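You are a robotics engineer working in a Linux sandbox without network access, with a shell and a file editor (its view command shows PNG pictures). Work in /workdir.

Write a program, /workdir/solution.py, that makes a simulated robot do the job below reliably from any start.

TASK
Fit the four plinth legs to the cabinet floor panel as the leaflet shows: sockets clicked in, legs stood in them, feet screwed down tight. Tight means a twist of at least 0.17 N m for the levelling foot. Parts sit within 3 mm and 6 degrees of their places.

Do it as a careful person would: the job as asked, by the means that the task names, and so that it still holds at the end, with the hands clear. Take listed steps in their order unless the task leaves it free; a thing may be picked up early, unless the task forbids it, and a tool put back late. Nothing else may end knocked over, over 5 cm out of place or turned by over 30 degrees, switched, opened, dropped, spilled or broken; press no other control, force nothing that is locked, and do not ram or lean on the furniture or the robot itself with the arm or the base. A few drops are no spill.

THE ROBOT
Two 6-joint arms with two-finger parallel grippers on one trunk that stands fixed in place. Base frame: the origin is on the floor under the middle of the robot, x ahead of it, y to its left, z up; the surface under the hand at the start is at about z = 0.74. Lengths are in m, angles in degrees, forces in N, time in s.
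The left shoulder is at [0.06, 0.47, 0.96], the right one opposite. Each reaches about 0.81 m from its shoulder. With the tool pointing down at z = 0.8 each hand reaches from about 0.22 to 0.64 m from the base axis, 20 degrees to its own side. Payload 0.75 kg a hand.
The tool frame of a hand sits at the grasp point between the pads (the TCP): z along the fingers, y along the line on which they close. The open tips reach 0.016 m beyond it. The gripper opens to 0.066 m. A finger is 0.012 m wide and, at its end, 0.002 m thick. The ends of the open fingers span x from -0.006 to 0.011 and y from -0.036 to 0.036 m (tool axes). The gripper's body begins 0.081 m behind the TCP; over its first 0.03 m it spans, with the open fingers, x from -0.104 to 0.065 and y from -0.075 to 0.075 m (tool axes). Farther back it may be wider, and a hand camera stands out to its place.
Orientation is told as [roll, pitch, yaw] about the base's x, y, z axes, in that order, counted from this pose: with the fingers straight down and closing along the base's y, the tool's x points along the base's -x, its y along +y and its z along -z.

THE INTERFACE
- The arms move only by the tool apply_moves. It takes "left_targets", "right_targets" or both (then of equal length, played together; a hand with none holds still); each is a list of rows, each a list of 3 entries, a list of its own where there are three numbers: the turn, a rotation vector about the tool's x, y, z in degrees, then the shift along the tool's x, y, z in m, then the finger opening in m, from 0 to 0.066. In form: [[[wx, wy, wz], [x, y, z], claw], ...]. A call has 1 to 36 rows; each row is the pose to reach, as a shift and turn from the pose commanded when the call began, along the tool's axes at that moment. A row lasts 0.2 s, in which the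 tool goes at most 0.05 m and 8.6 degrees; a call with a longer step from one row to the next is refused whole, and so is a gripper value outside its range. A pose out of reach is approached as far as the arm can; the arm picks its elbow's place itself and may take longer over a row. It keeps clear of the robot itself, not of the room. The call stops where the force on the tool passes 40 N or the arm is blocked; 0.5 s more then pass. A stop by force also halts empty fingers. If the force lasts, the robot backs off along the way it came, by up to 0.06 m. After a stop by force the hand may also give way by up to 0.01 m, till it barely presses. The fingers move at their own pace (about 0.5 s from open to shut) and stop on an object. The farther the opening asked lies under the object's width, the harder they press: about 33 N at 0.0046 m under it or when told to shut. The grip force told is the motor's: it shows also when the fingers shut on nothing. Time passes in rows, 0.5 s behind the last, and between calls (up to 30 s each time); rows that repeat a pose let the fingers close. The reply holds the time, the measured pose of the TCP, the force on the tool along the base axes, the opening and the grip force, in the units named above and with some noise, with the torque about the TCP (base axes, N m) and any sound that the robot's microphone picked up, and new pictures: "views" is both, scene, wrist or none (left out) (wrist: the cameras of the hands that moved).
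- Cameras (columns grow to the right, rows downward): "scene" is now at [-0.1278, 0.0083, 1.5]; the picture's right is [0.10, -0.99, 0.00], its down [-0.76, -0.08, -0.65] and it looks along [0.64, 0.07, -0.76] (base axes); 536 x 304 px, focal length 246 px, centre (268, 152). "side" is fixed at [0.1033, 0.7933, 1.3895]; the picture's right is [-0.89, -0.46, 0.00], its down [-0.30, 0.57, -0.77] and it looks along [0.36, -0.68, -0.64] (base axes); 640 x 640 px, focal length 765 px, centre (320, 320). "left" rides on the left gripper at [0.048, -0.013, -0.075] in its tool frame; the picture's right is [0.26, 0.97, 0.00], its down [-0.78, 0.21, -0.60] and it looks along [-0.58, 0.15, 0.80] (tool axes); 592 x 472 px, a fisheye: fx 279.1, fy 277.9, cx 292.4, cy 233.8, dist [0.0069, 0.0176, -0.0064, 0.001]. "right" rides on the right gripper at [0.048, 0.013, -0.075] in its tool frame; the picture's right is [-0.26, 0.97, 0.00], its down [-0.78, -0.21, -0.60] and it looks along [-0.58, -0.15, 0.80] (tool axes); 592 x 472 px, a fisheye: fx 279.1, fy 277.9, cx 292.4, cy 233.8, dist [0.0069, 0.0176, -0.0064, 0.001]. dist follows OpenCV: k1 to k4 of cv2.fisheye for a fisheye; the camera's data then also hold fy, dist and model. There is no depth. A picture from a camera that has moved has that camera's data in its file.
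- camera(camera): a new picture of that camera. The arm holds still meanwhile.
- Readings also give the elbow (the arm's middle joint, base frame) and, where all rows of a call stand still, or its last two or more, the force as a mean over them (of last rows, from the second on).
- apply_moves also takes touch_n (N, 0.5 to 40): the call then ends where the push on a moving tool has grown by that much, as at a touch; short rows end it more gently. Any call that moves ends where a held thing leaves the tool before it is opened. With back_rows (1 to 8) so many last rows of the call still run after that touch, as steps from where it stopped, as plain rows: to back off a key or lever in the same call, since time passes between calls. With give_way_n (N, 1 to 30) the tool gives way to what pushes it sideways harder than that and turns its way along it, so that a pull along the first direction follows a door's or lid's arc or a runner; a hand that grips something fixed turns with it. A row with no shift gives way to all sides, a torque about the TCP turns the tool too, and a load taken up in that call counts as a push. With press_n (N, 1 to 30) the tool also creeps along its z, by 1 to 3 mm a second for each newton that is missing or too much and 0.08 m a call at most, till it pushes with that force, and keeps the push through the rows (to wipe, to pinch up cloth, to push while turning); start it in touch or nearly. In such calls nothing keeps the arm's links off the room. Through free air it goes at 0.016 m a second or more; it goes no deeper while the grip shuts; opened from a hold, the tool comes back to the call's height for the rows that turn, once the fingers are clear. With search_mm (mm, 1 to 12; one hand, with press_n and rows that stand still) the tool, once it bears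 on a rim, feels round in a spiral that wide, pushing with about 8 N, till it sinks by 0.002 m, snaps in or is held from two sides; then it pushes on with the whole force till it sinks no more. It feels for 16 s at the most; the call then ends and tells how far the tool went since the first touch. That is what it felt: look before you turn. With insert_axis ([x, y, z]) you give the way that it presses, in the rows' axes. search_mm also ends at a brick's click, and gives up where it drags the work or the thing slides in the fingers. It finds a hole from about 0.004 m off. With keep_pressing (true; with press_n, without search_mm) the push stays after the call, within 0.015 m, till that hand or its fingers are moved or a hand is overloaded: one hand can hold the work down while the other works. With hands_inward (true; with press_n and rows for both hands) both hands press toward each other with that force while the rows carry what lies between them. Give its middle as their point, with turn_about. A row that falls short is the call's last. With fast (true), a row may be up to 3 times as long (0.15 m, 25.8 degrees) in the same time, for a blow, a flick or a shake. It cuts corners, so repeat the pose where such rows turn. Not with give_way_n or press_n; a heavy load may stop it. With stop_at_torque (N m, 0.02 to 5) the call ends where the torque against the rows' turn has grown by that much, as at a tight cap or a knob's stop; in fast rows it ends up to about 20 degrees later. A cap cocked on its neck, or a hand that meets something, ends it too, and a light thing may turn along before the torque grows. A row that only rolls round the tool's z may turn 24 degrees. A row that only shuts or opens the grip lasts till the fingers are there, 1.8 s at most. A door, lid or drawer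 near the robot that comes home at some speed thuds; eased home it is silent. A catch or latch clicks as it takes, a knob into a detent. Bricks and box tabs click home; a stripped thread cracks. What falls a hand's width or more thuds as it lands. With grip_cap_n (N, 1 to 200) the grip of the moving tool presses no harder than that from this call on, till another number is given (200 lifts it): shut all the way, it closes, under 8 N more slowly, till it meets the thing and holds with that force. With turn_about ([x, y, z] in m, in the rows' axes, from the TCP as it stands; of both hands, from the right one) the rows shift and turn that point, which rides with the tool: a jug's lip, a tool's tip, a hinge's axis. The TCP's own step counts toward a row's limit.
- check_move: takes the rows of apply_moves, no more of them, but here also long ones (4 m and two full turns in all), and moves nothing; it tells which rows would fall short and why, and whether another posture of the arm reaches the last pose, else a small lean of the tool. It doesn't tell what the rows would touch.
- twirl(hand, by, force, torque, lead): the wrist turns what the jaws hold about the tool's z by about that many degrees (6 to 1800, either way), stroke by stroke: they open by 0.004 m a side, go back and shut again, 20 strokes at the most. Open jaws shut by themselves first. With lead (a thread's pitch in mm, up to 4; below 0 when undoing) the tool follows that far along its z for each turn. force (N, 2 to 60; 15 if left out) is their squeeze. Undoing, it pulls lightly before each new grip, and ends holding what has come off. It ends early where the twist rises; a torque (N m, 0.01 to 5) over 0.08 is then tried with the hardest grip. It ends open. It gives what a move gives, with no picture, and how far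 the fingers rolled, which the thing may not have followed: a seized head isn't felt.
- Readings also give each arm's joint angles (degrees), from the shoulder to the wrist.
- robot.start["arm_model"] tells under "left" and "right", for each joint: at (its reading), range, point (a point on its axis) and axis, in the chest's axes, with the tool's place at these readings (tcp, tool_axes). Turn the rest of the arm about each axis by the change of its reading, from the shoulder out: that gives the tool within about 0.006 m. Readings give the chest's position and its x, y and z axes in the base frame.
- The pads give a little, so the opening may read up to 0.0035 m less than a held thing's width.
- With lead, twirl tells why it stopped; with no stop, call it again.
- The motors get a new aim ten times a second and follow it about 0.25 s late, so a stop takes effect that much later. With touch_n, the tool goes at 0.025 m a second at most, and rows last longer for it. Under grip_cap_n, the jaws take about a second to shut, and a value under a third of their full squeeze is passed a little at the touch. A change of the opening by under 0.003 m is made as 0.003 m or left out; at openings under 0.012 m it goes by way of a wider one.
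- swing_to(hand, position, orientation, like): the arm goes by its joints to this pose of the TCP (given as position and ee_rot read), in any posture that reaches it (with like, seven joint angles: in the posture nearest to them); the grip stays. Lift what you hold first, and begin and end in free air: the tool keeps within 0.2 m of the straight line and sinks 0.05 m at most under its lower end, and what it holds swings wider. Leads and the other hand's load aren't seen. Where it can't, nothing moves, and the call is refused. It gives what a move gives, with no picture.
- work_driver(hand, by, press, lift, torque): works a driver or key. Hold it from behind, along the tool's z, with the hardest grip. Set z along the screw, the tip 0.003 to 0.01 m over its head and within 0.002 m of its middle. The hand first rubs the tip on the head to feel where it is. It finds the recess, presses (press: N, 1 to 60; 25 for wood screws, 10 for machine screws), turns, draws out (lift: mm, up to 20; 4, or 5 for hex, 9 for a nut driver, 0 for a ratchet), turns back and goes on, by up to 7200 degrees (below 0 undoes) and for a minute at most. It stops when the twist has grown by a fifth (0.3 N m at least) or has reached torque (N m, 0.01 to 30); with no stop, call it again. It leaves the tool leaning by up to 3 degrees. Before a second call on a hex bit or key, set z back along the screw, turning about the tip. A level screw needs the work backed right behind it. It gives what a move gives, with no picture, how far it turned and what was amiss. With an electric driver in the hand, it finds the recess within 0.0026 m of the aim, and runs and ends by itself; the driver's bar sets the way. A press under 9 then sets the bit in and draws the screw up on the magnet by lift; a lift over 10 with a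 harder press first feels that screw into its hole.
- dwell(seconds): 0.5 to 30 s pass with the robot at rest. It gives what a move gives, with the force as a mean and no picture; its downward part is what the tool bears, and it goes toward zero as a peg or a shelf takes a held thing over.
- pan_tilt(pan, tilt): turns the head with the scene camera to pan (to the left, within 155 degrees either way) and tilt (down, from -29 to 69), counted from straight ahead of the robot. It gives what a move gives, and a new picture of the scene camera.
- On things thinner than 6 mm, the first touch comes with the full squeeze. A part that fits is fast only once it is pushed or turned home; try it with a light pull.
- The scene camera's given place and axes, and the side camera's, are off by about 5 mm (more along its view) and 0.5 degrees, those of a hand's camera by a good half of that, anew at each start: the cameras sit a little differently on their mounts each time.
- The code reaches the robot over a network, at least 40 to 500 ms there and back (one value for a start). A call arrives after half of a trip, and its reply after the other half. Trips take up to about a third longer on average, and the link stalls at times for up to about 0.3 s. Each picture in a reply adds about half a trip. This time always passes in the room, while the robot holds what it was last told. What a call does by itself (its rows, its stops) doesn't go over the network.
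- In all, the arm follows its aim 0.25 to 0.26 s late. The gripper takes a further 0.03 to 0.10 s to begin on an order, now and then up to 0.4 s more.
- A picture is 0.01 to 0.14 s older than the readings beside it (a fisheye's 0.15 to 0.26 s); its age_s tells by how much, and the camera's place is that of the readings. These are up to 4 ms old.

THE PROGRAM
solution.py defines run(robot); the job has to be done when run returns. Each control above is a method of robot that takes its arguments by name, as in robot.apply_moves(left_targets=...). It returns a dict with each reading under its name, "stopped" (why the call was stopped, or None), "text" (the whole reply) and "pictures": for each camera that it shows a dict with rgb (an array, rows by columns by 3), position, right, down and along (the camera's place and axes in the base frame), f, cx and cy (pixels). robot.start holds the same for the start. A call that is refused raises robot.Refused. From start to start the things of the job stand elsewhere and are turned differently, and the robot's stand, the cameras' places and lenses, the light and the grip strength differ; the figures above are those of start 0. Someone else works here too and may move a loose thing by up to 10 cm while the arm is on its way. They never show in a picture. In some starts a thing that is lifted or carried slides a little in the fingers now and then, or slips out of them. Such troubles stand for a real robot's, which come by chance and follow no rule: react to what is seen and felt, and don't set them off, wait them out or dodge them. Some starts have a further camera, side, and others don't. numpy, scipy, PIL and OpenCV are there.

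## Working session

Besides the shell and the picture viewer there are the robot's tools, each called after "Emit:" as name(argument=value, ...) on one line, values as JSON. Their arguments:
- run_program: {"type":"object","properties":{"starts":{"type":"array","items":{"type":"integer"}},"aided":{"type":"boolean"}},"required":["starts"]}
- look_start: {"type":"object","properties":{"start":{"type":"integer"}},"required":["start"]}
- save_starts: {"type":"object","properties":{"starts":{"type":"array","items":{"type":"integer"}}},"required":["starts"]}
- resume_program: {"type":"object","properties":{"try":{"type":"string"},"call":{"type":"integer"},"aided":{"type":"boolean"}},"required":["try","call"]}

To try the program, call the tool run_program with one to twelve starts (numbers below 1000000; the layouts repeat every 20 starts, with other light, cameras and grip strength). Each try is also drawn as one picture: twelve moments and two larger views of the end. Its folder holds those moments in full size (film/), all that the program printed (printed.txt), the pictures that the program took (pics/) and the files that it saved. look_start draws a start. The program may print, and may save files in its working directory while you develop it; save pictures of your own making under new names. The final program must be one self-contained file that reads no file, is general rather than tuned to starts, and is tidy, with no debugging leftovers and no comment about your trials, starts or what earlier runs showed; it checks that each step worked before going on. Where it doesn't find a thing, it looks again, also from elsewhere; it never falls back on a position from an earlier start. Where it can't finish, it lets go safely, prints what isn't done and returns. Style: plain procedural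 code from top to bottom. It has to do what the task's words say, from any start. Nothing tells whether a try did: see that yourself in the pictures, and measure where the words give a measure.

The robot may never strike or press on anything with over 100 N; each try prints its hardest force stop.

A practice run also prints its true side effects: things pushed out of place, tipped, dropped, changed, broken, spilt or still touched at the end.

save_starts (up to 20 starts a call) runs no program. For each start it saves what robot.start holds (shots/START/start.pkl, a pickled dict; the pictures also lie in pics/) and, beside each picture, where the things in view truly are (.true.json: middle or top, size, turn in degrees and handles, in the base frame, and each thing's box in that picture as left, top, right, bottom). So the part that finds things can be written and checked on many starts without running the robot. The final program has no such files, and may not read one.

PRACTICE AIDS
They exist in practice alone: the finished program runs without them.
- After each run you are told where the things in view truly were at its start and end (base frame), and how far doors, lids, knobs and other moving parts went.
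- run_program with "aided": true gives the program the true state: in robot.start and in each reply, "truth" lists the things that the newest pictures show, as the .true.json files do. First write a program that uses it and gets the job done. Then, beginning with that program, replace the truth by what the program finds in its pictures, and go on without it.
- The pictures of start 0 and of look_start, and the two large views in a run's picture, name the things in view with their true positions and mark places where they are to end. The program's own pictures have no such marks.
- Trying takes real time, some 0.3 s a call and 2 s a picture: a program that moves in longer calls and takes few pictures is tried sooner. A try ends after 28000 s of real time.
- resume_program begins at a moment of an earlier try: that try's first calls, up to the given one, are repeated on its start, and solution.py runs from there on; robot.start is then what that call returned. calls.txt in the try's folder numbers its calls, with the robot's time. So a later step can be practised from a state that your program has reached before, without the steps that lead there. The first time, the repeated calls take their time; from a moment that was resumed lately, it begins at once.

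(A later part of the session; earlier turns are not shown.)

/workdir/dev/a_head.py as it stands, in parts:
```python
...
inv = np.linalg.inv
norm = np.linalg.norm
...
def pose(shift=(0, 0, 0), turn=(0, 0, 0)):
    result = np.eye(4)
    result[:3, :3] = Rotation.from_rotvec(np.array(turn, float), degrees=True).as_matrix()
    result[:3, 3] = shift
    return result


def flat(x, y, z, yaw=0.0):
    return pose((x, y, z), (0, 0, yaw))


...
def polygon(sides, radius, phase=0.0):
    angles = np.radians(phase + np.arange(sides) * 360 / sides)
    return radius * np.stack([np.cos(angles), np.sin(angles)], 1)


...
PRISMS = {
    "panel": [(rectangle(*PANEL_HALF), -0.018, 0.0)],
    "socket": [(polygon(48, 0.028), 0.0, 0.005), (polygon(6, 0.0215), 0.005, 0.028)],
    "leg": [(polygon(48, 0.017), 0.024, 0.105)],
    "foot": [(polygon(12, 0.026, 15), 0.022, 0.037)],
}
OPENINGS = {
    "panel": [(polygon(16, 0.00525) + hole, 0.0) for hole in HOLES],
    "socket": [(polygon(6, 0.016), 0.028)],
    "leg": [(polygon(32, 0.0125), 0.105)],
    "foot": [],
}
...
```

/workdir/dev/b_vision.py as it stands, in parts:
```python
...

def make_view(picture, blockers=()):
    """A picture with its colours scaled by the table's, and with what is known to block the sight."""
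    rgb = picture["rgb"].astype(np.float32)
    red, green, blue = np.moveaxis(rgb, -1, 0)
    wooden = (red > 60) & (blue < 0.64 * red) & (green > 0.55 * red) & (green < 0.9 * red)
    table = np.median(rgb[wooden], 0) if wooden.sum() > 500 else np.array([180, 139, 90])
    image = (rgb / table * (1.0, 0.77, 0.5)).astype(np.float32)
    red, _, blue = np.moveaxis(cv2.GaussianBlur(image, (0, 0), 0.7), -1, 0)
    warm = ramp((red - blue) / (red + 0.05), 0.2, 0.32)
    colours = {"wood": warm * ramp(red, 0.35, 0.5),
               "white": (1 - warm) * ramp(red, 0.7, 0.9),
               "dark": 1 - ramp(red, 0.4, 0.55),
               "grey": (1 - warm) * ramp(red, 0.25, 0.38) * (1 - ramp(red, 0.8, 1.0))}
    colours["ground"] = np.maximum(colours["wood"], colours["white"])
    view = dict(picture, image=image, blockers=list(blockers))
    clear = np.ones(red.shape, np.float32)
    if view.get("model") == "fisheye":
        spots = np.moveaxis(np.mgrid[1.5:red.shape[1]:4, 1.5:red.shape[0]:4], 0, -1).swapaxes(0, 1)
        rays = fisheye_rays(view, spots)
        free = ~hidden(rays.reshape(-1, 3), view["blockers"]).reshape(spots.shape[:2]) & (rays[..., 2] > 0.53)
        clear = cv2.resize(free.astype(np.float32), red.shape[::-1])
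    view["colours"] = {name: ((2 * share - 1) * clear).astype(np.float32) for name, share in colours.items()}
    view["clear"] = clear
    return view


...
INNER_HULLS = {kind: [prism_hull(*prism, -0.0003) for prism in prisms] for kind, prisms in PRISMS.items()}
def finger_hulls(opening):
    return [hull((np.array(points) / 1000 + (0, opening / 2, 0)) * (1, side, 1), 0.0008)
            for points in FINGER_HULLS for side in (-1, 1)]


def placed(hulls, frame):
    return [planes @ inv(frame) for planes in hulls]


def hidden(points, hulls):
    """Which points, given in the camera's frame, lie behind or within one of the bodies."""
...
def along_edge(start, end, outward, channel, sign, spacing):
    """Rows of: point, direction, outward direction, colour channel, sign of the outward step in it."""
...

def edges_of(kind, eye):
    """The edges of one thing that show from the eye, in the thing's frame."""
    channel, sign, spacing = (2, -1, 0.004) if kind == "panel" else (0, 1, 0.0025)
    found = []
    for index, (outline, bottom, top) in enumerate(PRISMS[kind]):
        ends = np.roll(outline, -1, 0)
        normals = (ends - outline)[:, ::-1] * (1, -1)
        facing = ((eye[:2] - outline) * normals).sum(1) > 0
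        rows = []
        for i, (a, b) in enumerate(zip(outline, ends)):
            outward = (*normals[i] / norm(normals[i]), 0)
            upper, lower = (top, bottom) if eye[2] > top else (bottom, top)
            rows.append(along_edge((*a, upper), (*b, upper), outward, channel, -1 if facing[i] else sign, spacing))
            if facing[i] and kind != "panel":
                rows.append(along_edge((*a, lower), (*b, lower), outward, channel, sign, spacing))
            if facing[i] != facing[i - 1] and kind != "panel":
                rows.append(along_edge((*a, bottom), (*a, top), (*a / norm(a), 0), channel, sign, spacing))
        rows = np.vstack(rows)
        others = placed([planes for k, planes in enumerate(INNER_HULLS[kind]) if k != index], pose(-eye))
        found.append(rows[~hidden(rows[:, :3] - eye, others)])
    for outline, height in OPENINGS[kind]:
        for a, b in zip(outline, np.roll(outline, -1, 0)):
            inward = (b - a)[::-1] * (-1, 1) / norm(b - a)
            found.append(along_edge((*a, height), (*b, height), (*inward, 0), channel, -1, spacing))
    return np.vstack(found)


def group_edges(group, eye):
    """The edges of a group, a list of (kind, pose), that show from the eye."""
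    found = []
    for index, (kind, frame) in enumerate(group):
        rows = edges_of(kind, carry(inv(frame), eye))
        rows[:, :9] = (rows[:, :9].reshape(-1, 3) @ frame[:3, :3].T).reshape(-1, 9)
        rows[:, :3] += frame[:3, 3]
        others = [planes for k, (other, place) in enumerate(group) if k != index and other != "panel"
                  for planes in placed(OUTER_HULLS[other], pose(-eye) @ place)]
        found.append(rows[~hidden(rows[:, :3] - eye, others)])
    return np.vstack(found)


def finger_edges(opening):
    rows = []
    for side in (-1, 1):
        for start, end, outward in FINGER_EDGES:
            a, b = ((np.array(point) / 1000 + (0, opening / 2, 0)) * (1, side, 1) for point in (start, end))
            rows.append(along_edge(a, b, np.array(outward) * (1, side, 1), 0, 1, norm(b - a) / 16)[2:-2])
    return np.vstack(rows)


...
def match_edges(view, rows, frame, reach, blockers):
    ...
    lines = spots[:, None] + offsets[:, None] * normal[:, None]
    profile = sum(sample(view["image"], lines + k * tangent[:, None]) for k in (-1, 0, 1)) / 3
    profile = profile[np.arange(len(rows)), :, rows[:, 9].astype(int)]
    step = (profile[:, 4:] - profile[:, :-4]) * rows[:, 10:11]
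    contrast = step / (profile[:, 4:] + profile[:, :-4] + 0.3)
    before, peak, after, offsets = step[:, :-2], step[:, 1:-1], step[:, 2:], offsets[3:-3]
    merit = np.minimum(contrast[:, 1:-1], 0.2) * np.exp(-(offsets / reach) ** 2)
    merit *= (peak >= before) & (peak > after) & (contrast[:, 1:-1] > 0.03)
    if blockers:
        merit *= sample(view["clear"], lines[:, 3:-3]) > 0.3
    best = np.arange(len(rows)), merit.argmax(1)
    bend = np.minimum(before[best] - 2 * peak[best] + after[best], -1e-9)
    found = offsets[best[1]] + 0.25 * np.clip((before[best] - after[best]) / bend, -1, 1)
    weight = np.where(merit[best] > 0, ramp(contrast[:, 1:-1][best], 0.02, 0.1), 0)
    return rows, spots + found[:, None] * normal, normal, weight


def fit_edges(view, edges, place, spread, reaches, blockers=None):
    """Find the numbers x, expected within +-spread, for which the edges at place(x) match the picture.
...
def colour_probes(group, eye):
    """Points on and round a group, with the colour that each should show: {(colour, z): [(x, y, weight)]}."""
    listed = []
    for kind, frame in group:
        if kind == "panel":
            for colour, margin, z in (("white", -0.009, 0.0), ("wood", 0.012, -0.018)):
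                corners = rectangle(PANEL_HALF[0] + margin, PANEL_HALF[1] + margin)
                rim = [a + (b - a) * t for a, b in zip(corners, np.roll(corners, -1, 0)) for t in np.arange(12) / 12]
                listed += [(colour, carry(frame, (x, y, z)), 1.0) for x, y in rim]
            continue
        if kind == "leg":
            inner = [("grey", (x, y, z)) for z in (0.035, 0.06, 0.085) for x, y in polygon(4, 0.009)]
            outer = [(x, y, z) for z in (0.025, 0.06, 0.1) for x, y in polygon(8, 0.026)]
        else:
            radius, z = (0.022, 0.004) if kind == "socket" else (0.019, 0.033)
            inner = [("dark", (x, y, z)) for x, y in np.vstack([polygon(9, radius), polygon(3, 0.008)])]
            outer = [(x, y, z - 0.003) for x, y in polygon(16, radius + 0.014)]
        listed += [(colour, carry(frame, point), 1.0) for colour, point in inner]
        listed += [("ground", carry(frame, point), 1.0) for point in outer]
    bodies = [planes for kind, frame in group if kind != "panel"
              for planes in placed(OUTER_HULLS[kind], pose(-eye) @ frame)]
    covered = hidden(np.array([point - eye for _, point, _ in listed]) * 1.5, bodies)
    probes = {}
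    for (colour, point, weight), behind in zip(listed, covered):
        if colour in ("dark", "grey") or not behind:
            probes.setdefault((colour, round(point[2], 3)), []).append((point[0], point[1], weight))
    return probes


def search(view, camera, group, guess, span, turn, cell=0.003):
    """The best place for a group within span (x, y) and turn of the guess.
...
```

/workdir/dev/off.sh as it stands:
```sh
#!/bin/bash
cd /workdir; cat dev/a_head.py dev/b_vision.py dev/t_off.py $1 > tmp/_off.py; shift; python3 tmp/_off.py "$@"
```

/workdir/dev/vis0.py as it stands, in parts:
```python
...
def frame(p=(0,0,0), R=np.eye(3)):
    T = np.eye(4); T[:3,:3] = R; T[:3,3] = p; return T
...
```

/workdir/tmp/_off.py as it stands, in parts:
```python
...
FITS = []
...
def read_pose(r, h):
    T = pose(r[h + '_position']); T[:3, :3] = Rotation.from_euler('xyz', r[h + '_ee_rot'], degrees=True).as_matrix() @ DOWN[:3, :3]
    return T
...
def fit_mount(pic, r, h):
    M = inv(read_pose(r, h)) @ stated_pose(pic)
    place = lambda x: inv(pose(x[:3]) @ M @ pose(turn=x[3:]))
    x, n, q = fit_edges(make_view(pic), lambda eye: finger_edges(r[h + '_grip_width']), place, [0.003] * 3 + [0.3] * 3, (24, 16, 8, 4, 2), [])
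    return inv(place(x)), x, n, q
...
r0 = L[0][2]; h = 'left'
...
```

View /workdir/tmp/m.png

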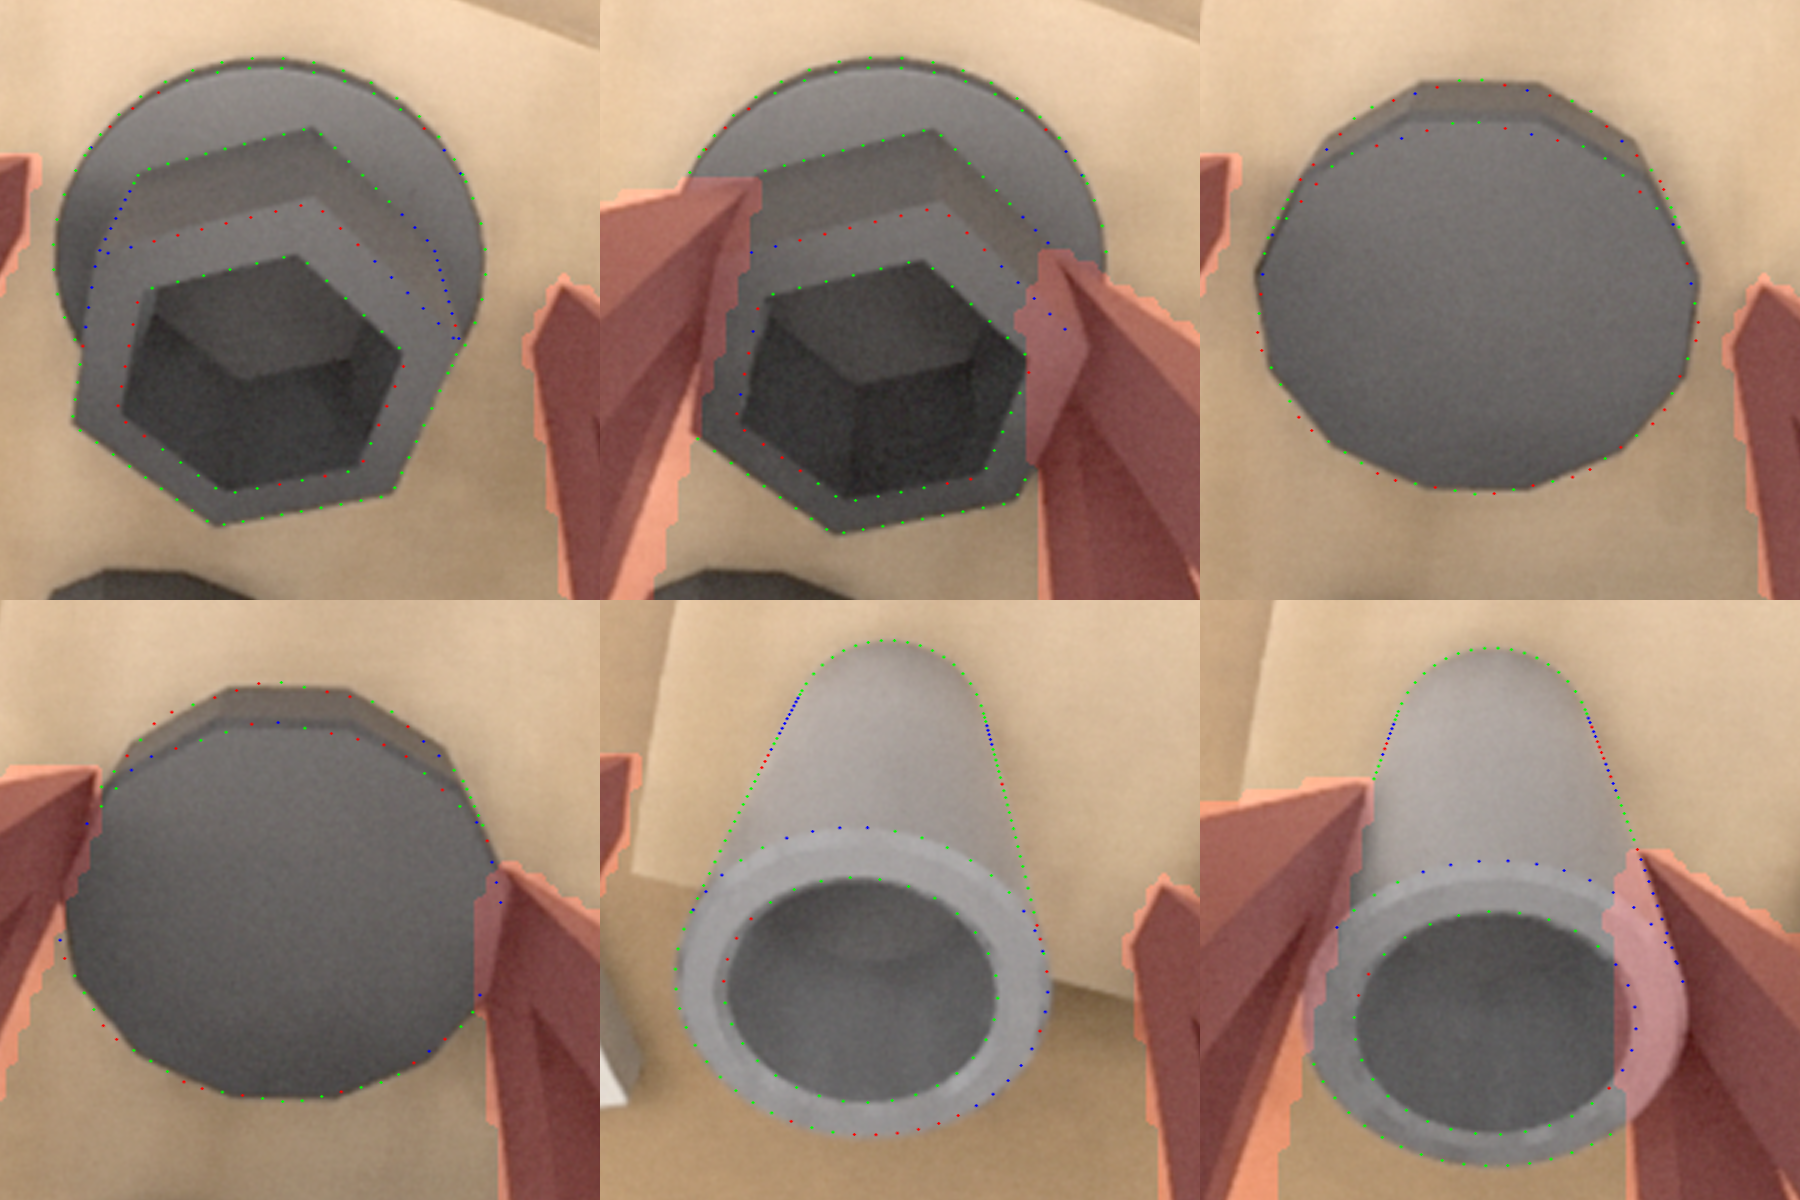

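```bash
cd /workdir; python3 - <<'E'
s=open('dev/b_vision.py').read()
s=s.replace('''    view = dict(picture, image=image, blockers=list(blockers))''','''    view = dict(picture, image=image @ CHANNELS, blockers=list(blockers))''')
s=s.replace('''def make_view(''','''# Edge channels, as mixes of red, green and blue: parts against wood or panel, plain shade, panel against wood.
AGAINST_GROUND, SHADE, WHITENESS = range(3)
CHANNELS = np.array([(1.4, 0.3, -0.7), (0.3, 0.4, 0.3), (-0.3, 0.2, 1.1)], np.float32).T


def make_view(''')
a=s.index('def edges_of'); b=s.index('def group_edges')
s=s[:a]+'''def edges_of(kind, eye):
    """The edges of one thing that show from the eye, in the thing's frame."""
    if kind == "panel":
        contour = crease = (WHITENESS, -1, 0.004)
    else:
        contour, crease = (AGAINST_GROUND, 1, 0.0025), (SHADE, -1, 0.0025)
    found = []
    for index, (outline, bottom, top) in enumerate(PRISMS[kind]):
        ends = np.roll(outline, -1, 0)
        normals = (ends - outline)[:, ::-1] * (1, -1)
        facing = ((eye[:2] - outline) * normals).sum(1) > 0
        upper, lower = (top, bottom) if eye[2] > top else (bottom, top)
        rows = []
        for i, (a, b) in enumerate(zip(outline, ends)):
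            outward = (*normals[i] / norm(normals[i]), 0)
            if not facing[i] or kind in ("panel", "socket"):
                rows.append(along_edge((*a, upper), (*b, upper), outward, *(crease if facing[i] else contour)))
            if facing[i] and kind != "panel":
                rows.append(along_edge((*a, lower), (*b, lower), outward, *contour))
            if facing[i] != facing[i - 1] and kind != "panel":
                rows.append(along_edge((*a, bottom), (*a, top), (*a / norm(a), 0), *contour))
        rows = np.vstack(rows)
        others = placed([planes for k, planes in enumerate(INNER_HULLS[kind]) if k != index], pose(-eye))
        found.append(rows[~hidden(rows[:, :3] - eye, others)])
    for outline, height in OPENINGS[kind] if eye[2] > PRISMS[kind][-1][2] else []:
        for a, b in zip(outline, np.roll(outline, -1, 0)):
            inward = (b - a)[::-1] * (-1, 1) / norm(b - a)
            found.append(along_edge((*a, height), (*b, height), (*inward, 0), *crease))
    return np.vstack(found)


'''+s[b:]
s=s.replace("np.array(outward) * (1, side, 1), 0, 1, norm","np.array(outward) * (1, side, 1), SHADE, 1, norm")
s=s.replace("    if blockers:\n        merit","    if blockers and reach > 4:\n        merit")
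s=s.replace('''            inner = [("grey", (x, y, z)) for z in (0.035, 0.06, 0.085) for x, y in polygon(4, 0.009)]
            outer = [(x, y, z) for z in (0.025, 0.06, 0.1) for x, y in polygon(8, 0.026)]''','''            inner = [("plastic", (x, y, z)) for z in (0.026, 0.103) for x, y in polygon(8, 0.012)]
            inner += [("grey", (x, y, 0.03)) for x, y in polygon(4, 0.01, 45)]
            outer = [(x, y, z) for z in (0.024, 0.104) for x, y in polygon(16, 0.024)]''')
s=s.replace('''    colours["ground"] =''','''    colours["plastic"] = np.maximum(colours["dark"], colours["grey"])
    colours["ground"] =''')
s=s.replace('if colour in ("dark", "grey") or not behind','if colour in ("dark", "grey", "plastic") or not behind')
open('dev/b_vision.py','w').write(s)
s=open('dev/a_head.py').read()
s=s.replace('polygon(12, 0.026, 15)','polygon(12, 0.026)')
open('dev/a_head.py','w').write(s)
E
cat > tmp/t3.py <<'E'
from scipy.optimize import minimize
D = {'socket': [], 'foot': [], 'leg': []}
for run, h, parts, sel in (('004_start0', 'left', {'socket': flat(0.371, 0.407, 0.768, -17), 'foot': flat(0.452, 0.382, 0.746, -17), 'leg': flat(0.534, 0.357, 0.744, -17)}, ((0, 'socket'), (1, 'socket'), (2, 'socket'), (5, 'foot'), (6, 'foot'), (7, 'foot'), (0, 'foot'), (1, 'foot'), (10, 'leg'), (11, 'leg'), (12, 'leg'), (5, 'leg'))),
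    ('003_start0', 'right', {'socket': flat(0.376, -0.287, 0.768, 13), 'foot': flat(0.459, -0.268, 0.746, 13), 'leg': flat(0.542, -0.249, 0.744, 13)}, ((1, 'socket'), (2, 'socket'), (3, 'socket'), (3, 'foot'), (2, 'foot'), (3, 'leg'), (4, 'leg')))):
    L = pickle.load(open(f'runs/{run}/log.pkl', 'rb')); r0 = L[0][2]
    M, x, n, q = fit_mount(r0['pictures'][h], r0, h)
    shots = []
    for tag, a, r in L:
        if 'left_position' in r: last = r
        if tag == 'cam' and h in r['pictures']: shots.append((r['pictures'][h], last))
    for k, kind in sel:
        pic, r = shots[k]; C = read_pose(r, h) @ M
        view = make_view(pic, placed(finger_hulls(r[h + '_grip_width']), inv(M)))
        g, sc, vis = search(view, C, [(kind, np.eye(4))], parts[kind], (0.03, 0.03), 0, 0.0015)
        place = lambda x: inv(C) @ g @ pose(x[:3], x[3:])
        x, n, q = fit_edges(view, lambda eye: group_edges([(kind, np.eye(4))], eye), place, [0.003, .003, .004, 2, 2, 4], (16, 10, 6, 3, 2, 2))
        print(kind, round(sc, 2), (x[:3] * 1e3).round(1), x[3:].round(1), n, round(q, 2), end=' | ')
        D[kind].append((view, place(x)))
print()
def setdims(kind, d):
    d = np.array(d) / 1000
    if kind == 'socket':
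        PRISMS[kind] = [(polygon(48, 0.028), 0.0, d[0]), (polygon(6, d[1]), d[0], d[2])]; OPENINGS[kind] = [(polygon(6, d[3]), d[2])]
    if kind == 'foot': PRISMS[kind] = [(polygon(12, 0.026), d[0], 0.036)]
    if kind == 'leg': PRISMS[kind] = [(polygon(48, 0.017), d[0], d[2])]; OPENINGS[kind] = [(polygon(32, d[1]), 0.105)]
def cost(d, kind):
    setdims(kind, d); c = 0
    for view, T in D[kind]:
        FITS.clear()
        fit_edges(view, lambda eye: group_edges([(kind, np.eye(4))], eye), lambda x: T @ pose(x[:3], x[3:]), [0.003, .003, .004, 2, 2, 4], (3, 2))
        _, _, _, w, e, _ = FITS[-1]; c += (w * np.log1p((e / .4) ** 2)).sum() / w.sum()
    return c / len(D[kind])
for kind, d0 in (('socket', [5, 21.5, 28, 16]), ('foot', [22]), ('leg', [24, 12.5, 105])):
    d0 = np.array(d0, float)
    s = minimize(cost, d0, args=(kind,), method='Nelder-Mead', options=dict(initial_simplex=np.vstack([d0, d0 + np.eye(len(d0)) * 0.5]), xatol=0.03, fatol=0.002, maxfev=90))
    print(kind, s.x.round(2), round(s.fun, 3), round(cost(d0, kind), 3))
E
dev/off.sh tmp/t3.py
```

```text
socket 0.99 [-4.8 -0.5 -3.4] [ 0.7 -0.3 -0.9] 126 0.7 | socket 0.93 [-1.6  1.  -1.7] [ 0.9 -0.7 -1. ] 112 0.64 | socket 0.7 [-1.   3.6 -1. ] [ 0.7 -0.6 -0.5] 88 0.69 | foot 0.96 [-2.  -1.  -3.7] [ 1.3 -1.4 -0.4] 72 1.0 | foot 0.93 [ 0.7 -2.8 -3.2] [ 1.4 -0.6 -0.3] 72 1.0 | foot 0.83 [ 1.6 -0.2 -1.9] [ 1.2 -0.  -0.1] 58 0.92 | foot 1.0 [11.1  0.5 -1.1] [ 0.9  1.  -0.6] 72 1.0 | foot 1.0 [14.6  0.4  1.4] [ 0.9  0.4 -0.6] 71 0.99 | leg 0.91 [ 4.5  0.5 -2.2] [ 1.2 -1.9 -1.5] 134 0.93 | leg 0.95 [ 1.6  1.2 -3.1] [ 1.3 -1.9 -2.1] 131 0.91 | leg 0.76 [ 3.4  1.3 -1.8] [-0.5 -1.9 -0. ] 87 0.76 | leg 0.91 [ 1.8  2.2 -1.7] [ 1.  -0.7  0.1] 130 0.9 | socket 0.89 [-1.6  0.4 -8.4] [-2.5 -0.1  1.2] 135 0.7 | socket 0.97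 [-2.5  0.7 -5.7] [-2.6 -0.3  1.4] 133 0.73 | socket 0.98 [-1.4 -0.7 -7.8] [-2.3  0.1  1.5] 136 0.76 | foot 1.0 [15.3 -3.1 -6.3] [-1.9  2.3  1.5] 72 1.0 | foot 1.0 [ 5.1  0.4 -5.1] [-1.9  1.6  0.8] 72 1.0 | leg 0.83 [11.5 -2.4 -6.8] [-2.2  1.7  0.7] 131 0.91 | leg 0.74 [-0.5 -4.2 -2.1] [-3.3 -0.9  0.1] 131 0.91 | 
socket [ 5.25 21.57 28.28 15.52] 0.373 0.786
foot [22.88] 0.093 0.137
leg [ 23.91  12.36 105.45] 0.469 0.646
```

```bash
cd /workdir; ls; ls dev tmp; cat dev/a_head.py
```

```text
dev
pics
runs
shots
solution.py
start0
tmp
dev:
a_head.py
b_vision.py
e1.py
e2.py
e3.py
e4.py
e5.py
geo.py
lib0.py
mont.py
off.sh
t_off.py
vis0.py

tmp:
_off.py
a.py
cal.py
col.py
fing.py
fit_005_start9.pkl
l.png
m.png
scenes0.png
scenes1.png
sum.py
t1.py
t2.py
t3.py
"""Fit the four plinth legs to the cabinet floor panel: sockets, then legs, then feet.

Poses are 4x4 matrices in the base frame, lengths are in m and angles in degrees.
A thing's own frame has z up and x along the rack or across the panel.
"""
import math

import cv2
import numpy as np
from scipy.optimize import least_squares
from scipy.spatial import ConvexHull
from scipy.spatial.transform import Rotation

inv = np.linalg.inv
norm = np.linalg.norm


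# ---------------------------------------------------------------- poses

def pose(shift=(0, 0, 0), turn=(0, 0, 0)):
    result = np.eye(4)
    result[:3, :3] = Rotation.from_rotvec(np.array(turn, float), degrees=True).as_matrix()
    result[:3, 3] = shift
    return result


def flat(x, y, z, yaw=0.0):
    return pose((x, y, z), (0, 0, yaw))


def turn_about(point, turn):
    return pose(point, turn) @ pose(-np.asarray(point))


def carry(frame, points):
    return np.asarray(points) @ frame[:3, :3].T + frame[:3, 3]


def turn_of(frame):
    return Rotation.from_matrix(frame[:3, :3]).as_rotvec(degrees=True)


def yaw_of(frame):
    """Heading of a frame, taken from its y axis."""
    return math.degrees(math.atan2(-frame[0, 1], frame[1, 1]))


def lean_of(frame):
    return math.degrees(math.acos(min(1.0, frame[2, 2])))


def wrap(angle, period):
    return (angle + period / 2) % period - period / 2


def polygon(sides, radius, phase=0.0):
    angles = np.radians(phase + np.arange(sides) * 360 / sides)
    return radius * np.stack([np.cos(angles), np.sin(angles)], 1)


def rectangle(half_x, half_y):
    return np.array([(half_x, half_y), (-half_x, half_y), (-half_x, -half_y), (half_x, -half_y)])


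# ---------------------------------------------------------------- the kit and the robot

TABLE_Z = 0.74
PANEL_Z = TABLE_Z + 0.018
RACK_Z = TABLE_Z + 0.028
PANEL_HALF = (0.1325, 0.21)
RACK_HALF = (0.125, 0.082)
CORNER = (0.082, 0.155)
HOLES = [(sx * CORNER[0], sy * CORNER[1] + dy) for sx in (-1, 1) for sy in (-1, 1) for dy in (-0.015, 0.015)]
RACK_ROWS = {"socket": (-0.085, 0.0), "foot": (0.0, -0.022), "leg": (0.085, -0.024)}
RACK_COLUMN = 0.041

# Each kind is a list of upright prisms (outline, bottom, top) and a list of openings (outline, height).
PRISMS = {
    "panel": [(rectangle(*PANEL_HALF), -0.018, 0.0)],
    "socket": [(polygon(48, 0.028), 0.0, 0.005), (polygon(6, 0.0215), 0.005, 0.028)],
    "leg": [(polygon(48, 0.017), 0.024, 0.105)],
    "foot": [(polygon(12, 0.026), 0.022, 0.037)],
}
OPENINGS = {
    "panel": [(polygon(16, 0.00525) + hole, 0.0) for hole in HOLES],
    "socket": [(polygon(6, 0.016), 0.028)],
    "leg": [(polygon(32, 0.0125), 0.105)],
    "foot": [],
}

HANDS = ("left", "right")
SIDE = {"left": 1, "right": -1}
DOWN = pose(turn=(0, 180, 0))
WRIST = (0.0, 0.0, -0.2)
OPEN = 0.066

# A finger in tool axes, in mm, with y counted outward from its pad.
FINGER_EDGES = [((9.1, 0, 16), (-0.7, 0, 16), (0, -1, 1)),
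                ((-0.7, 0, 16), (-25, 6.8, -51.1), (-1, -1, 0)),
                ((9.1, 2.1, 16), (17.6, 20.3, -26.1), (1, 1, 0))]
FINGER_HULLS = [[(-0.7, 0, 16), (9.1, 0, 16), (-0.7, 2.1, 16), (9.1, 2.1, 16), (26, 0, -65), (26, 37, -65),
                 (-30, 8, -65), (-30, 37, -65), (-12, 0, -65)],
                [(x, y, z) for x, z in ((20, -42), (33, -48), (40, -60), (40, -85), (-30, -85), (-30, -65)) for y in (0, 38)]]
```

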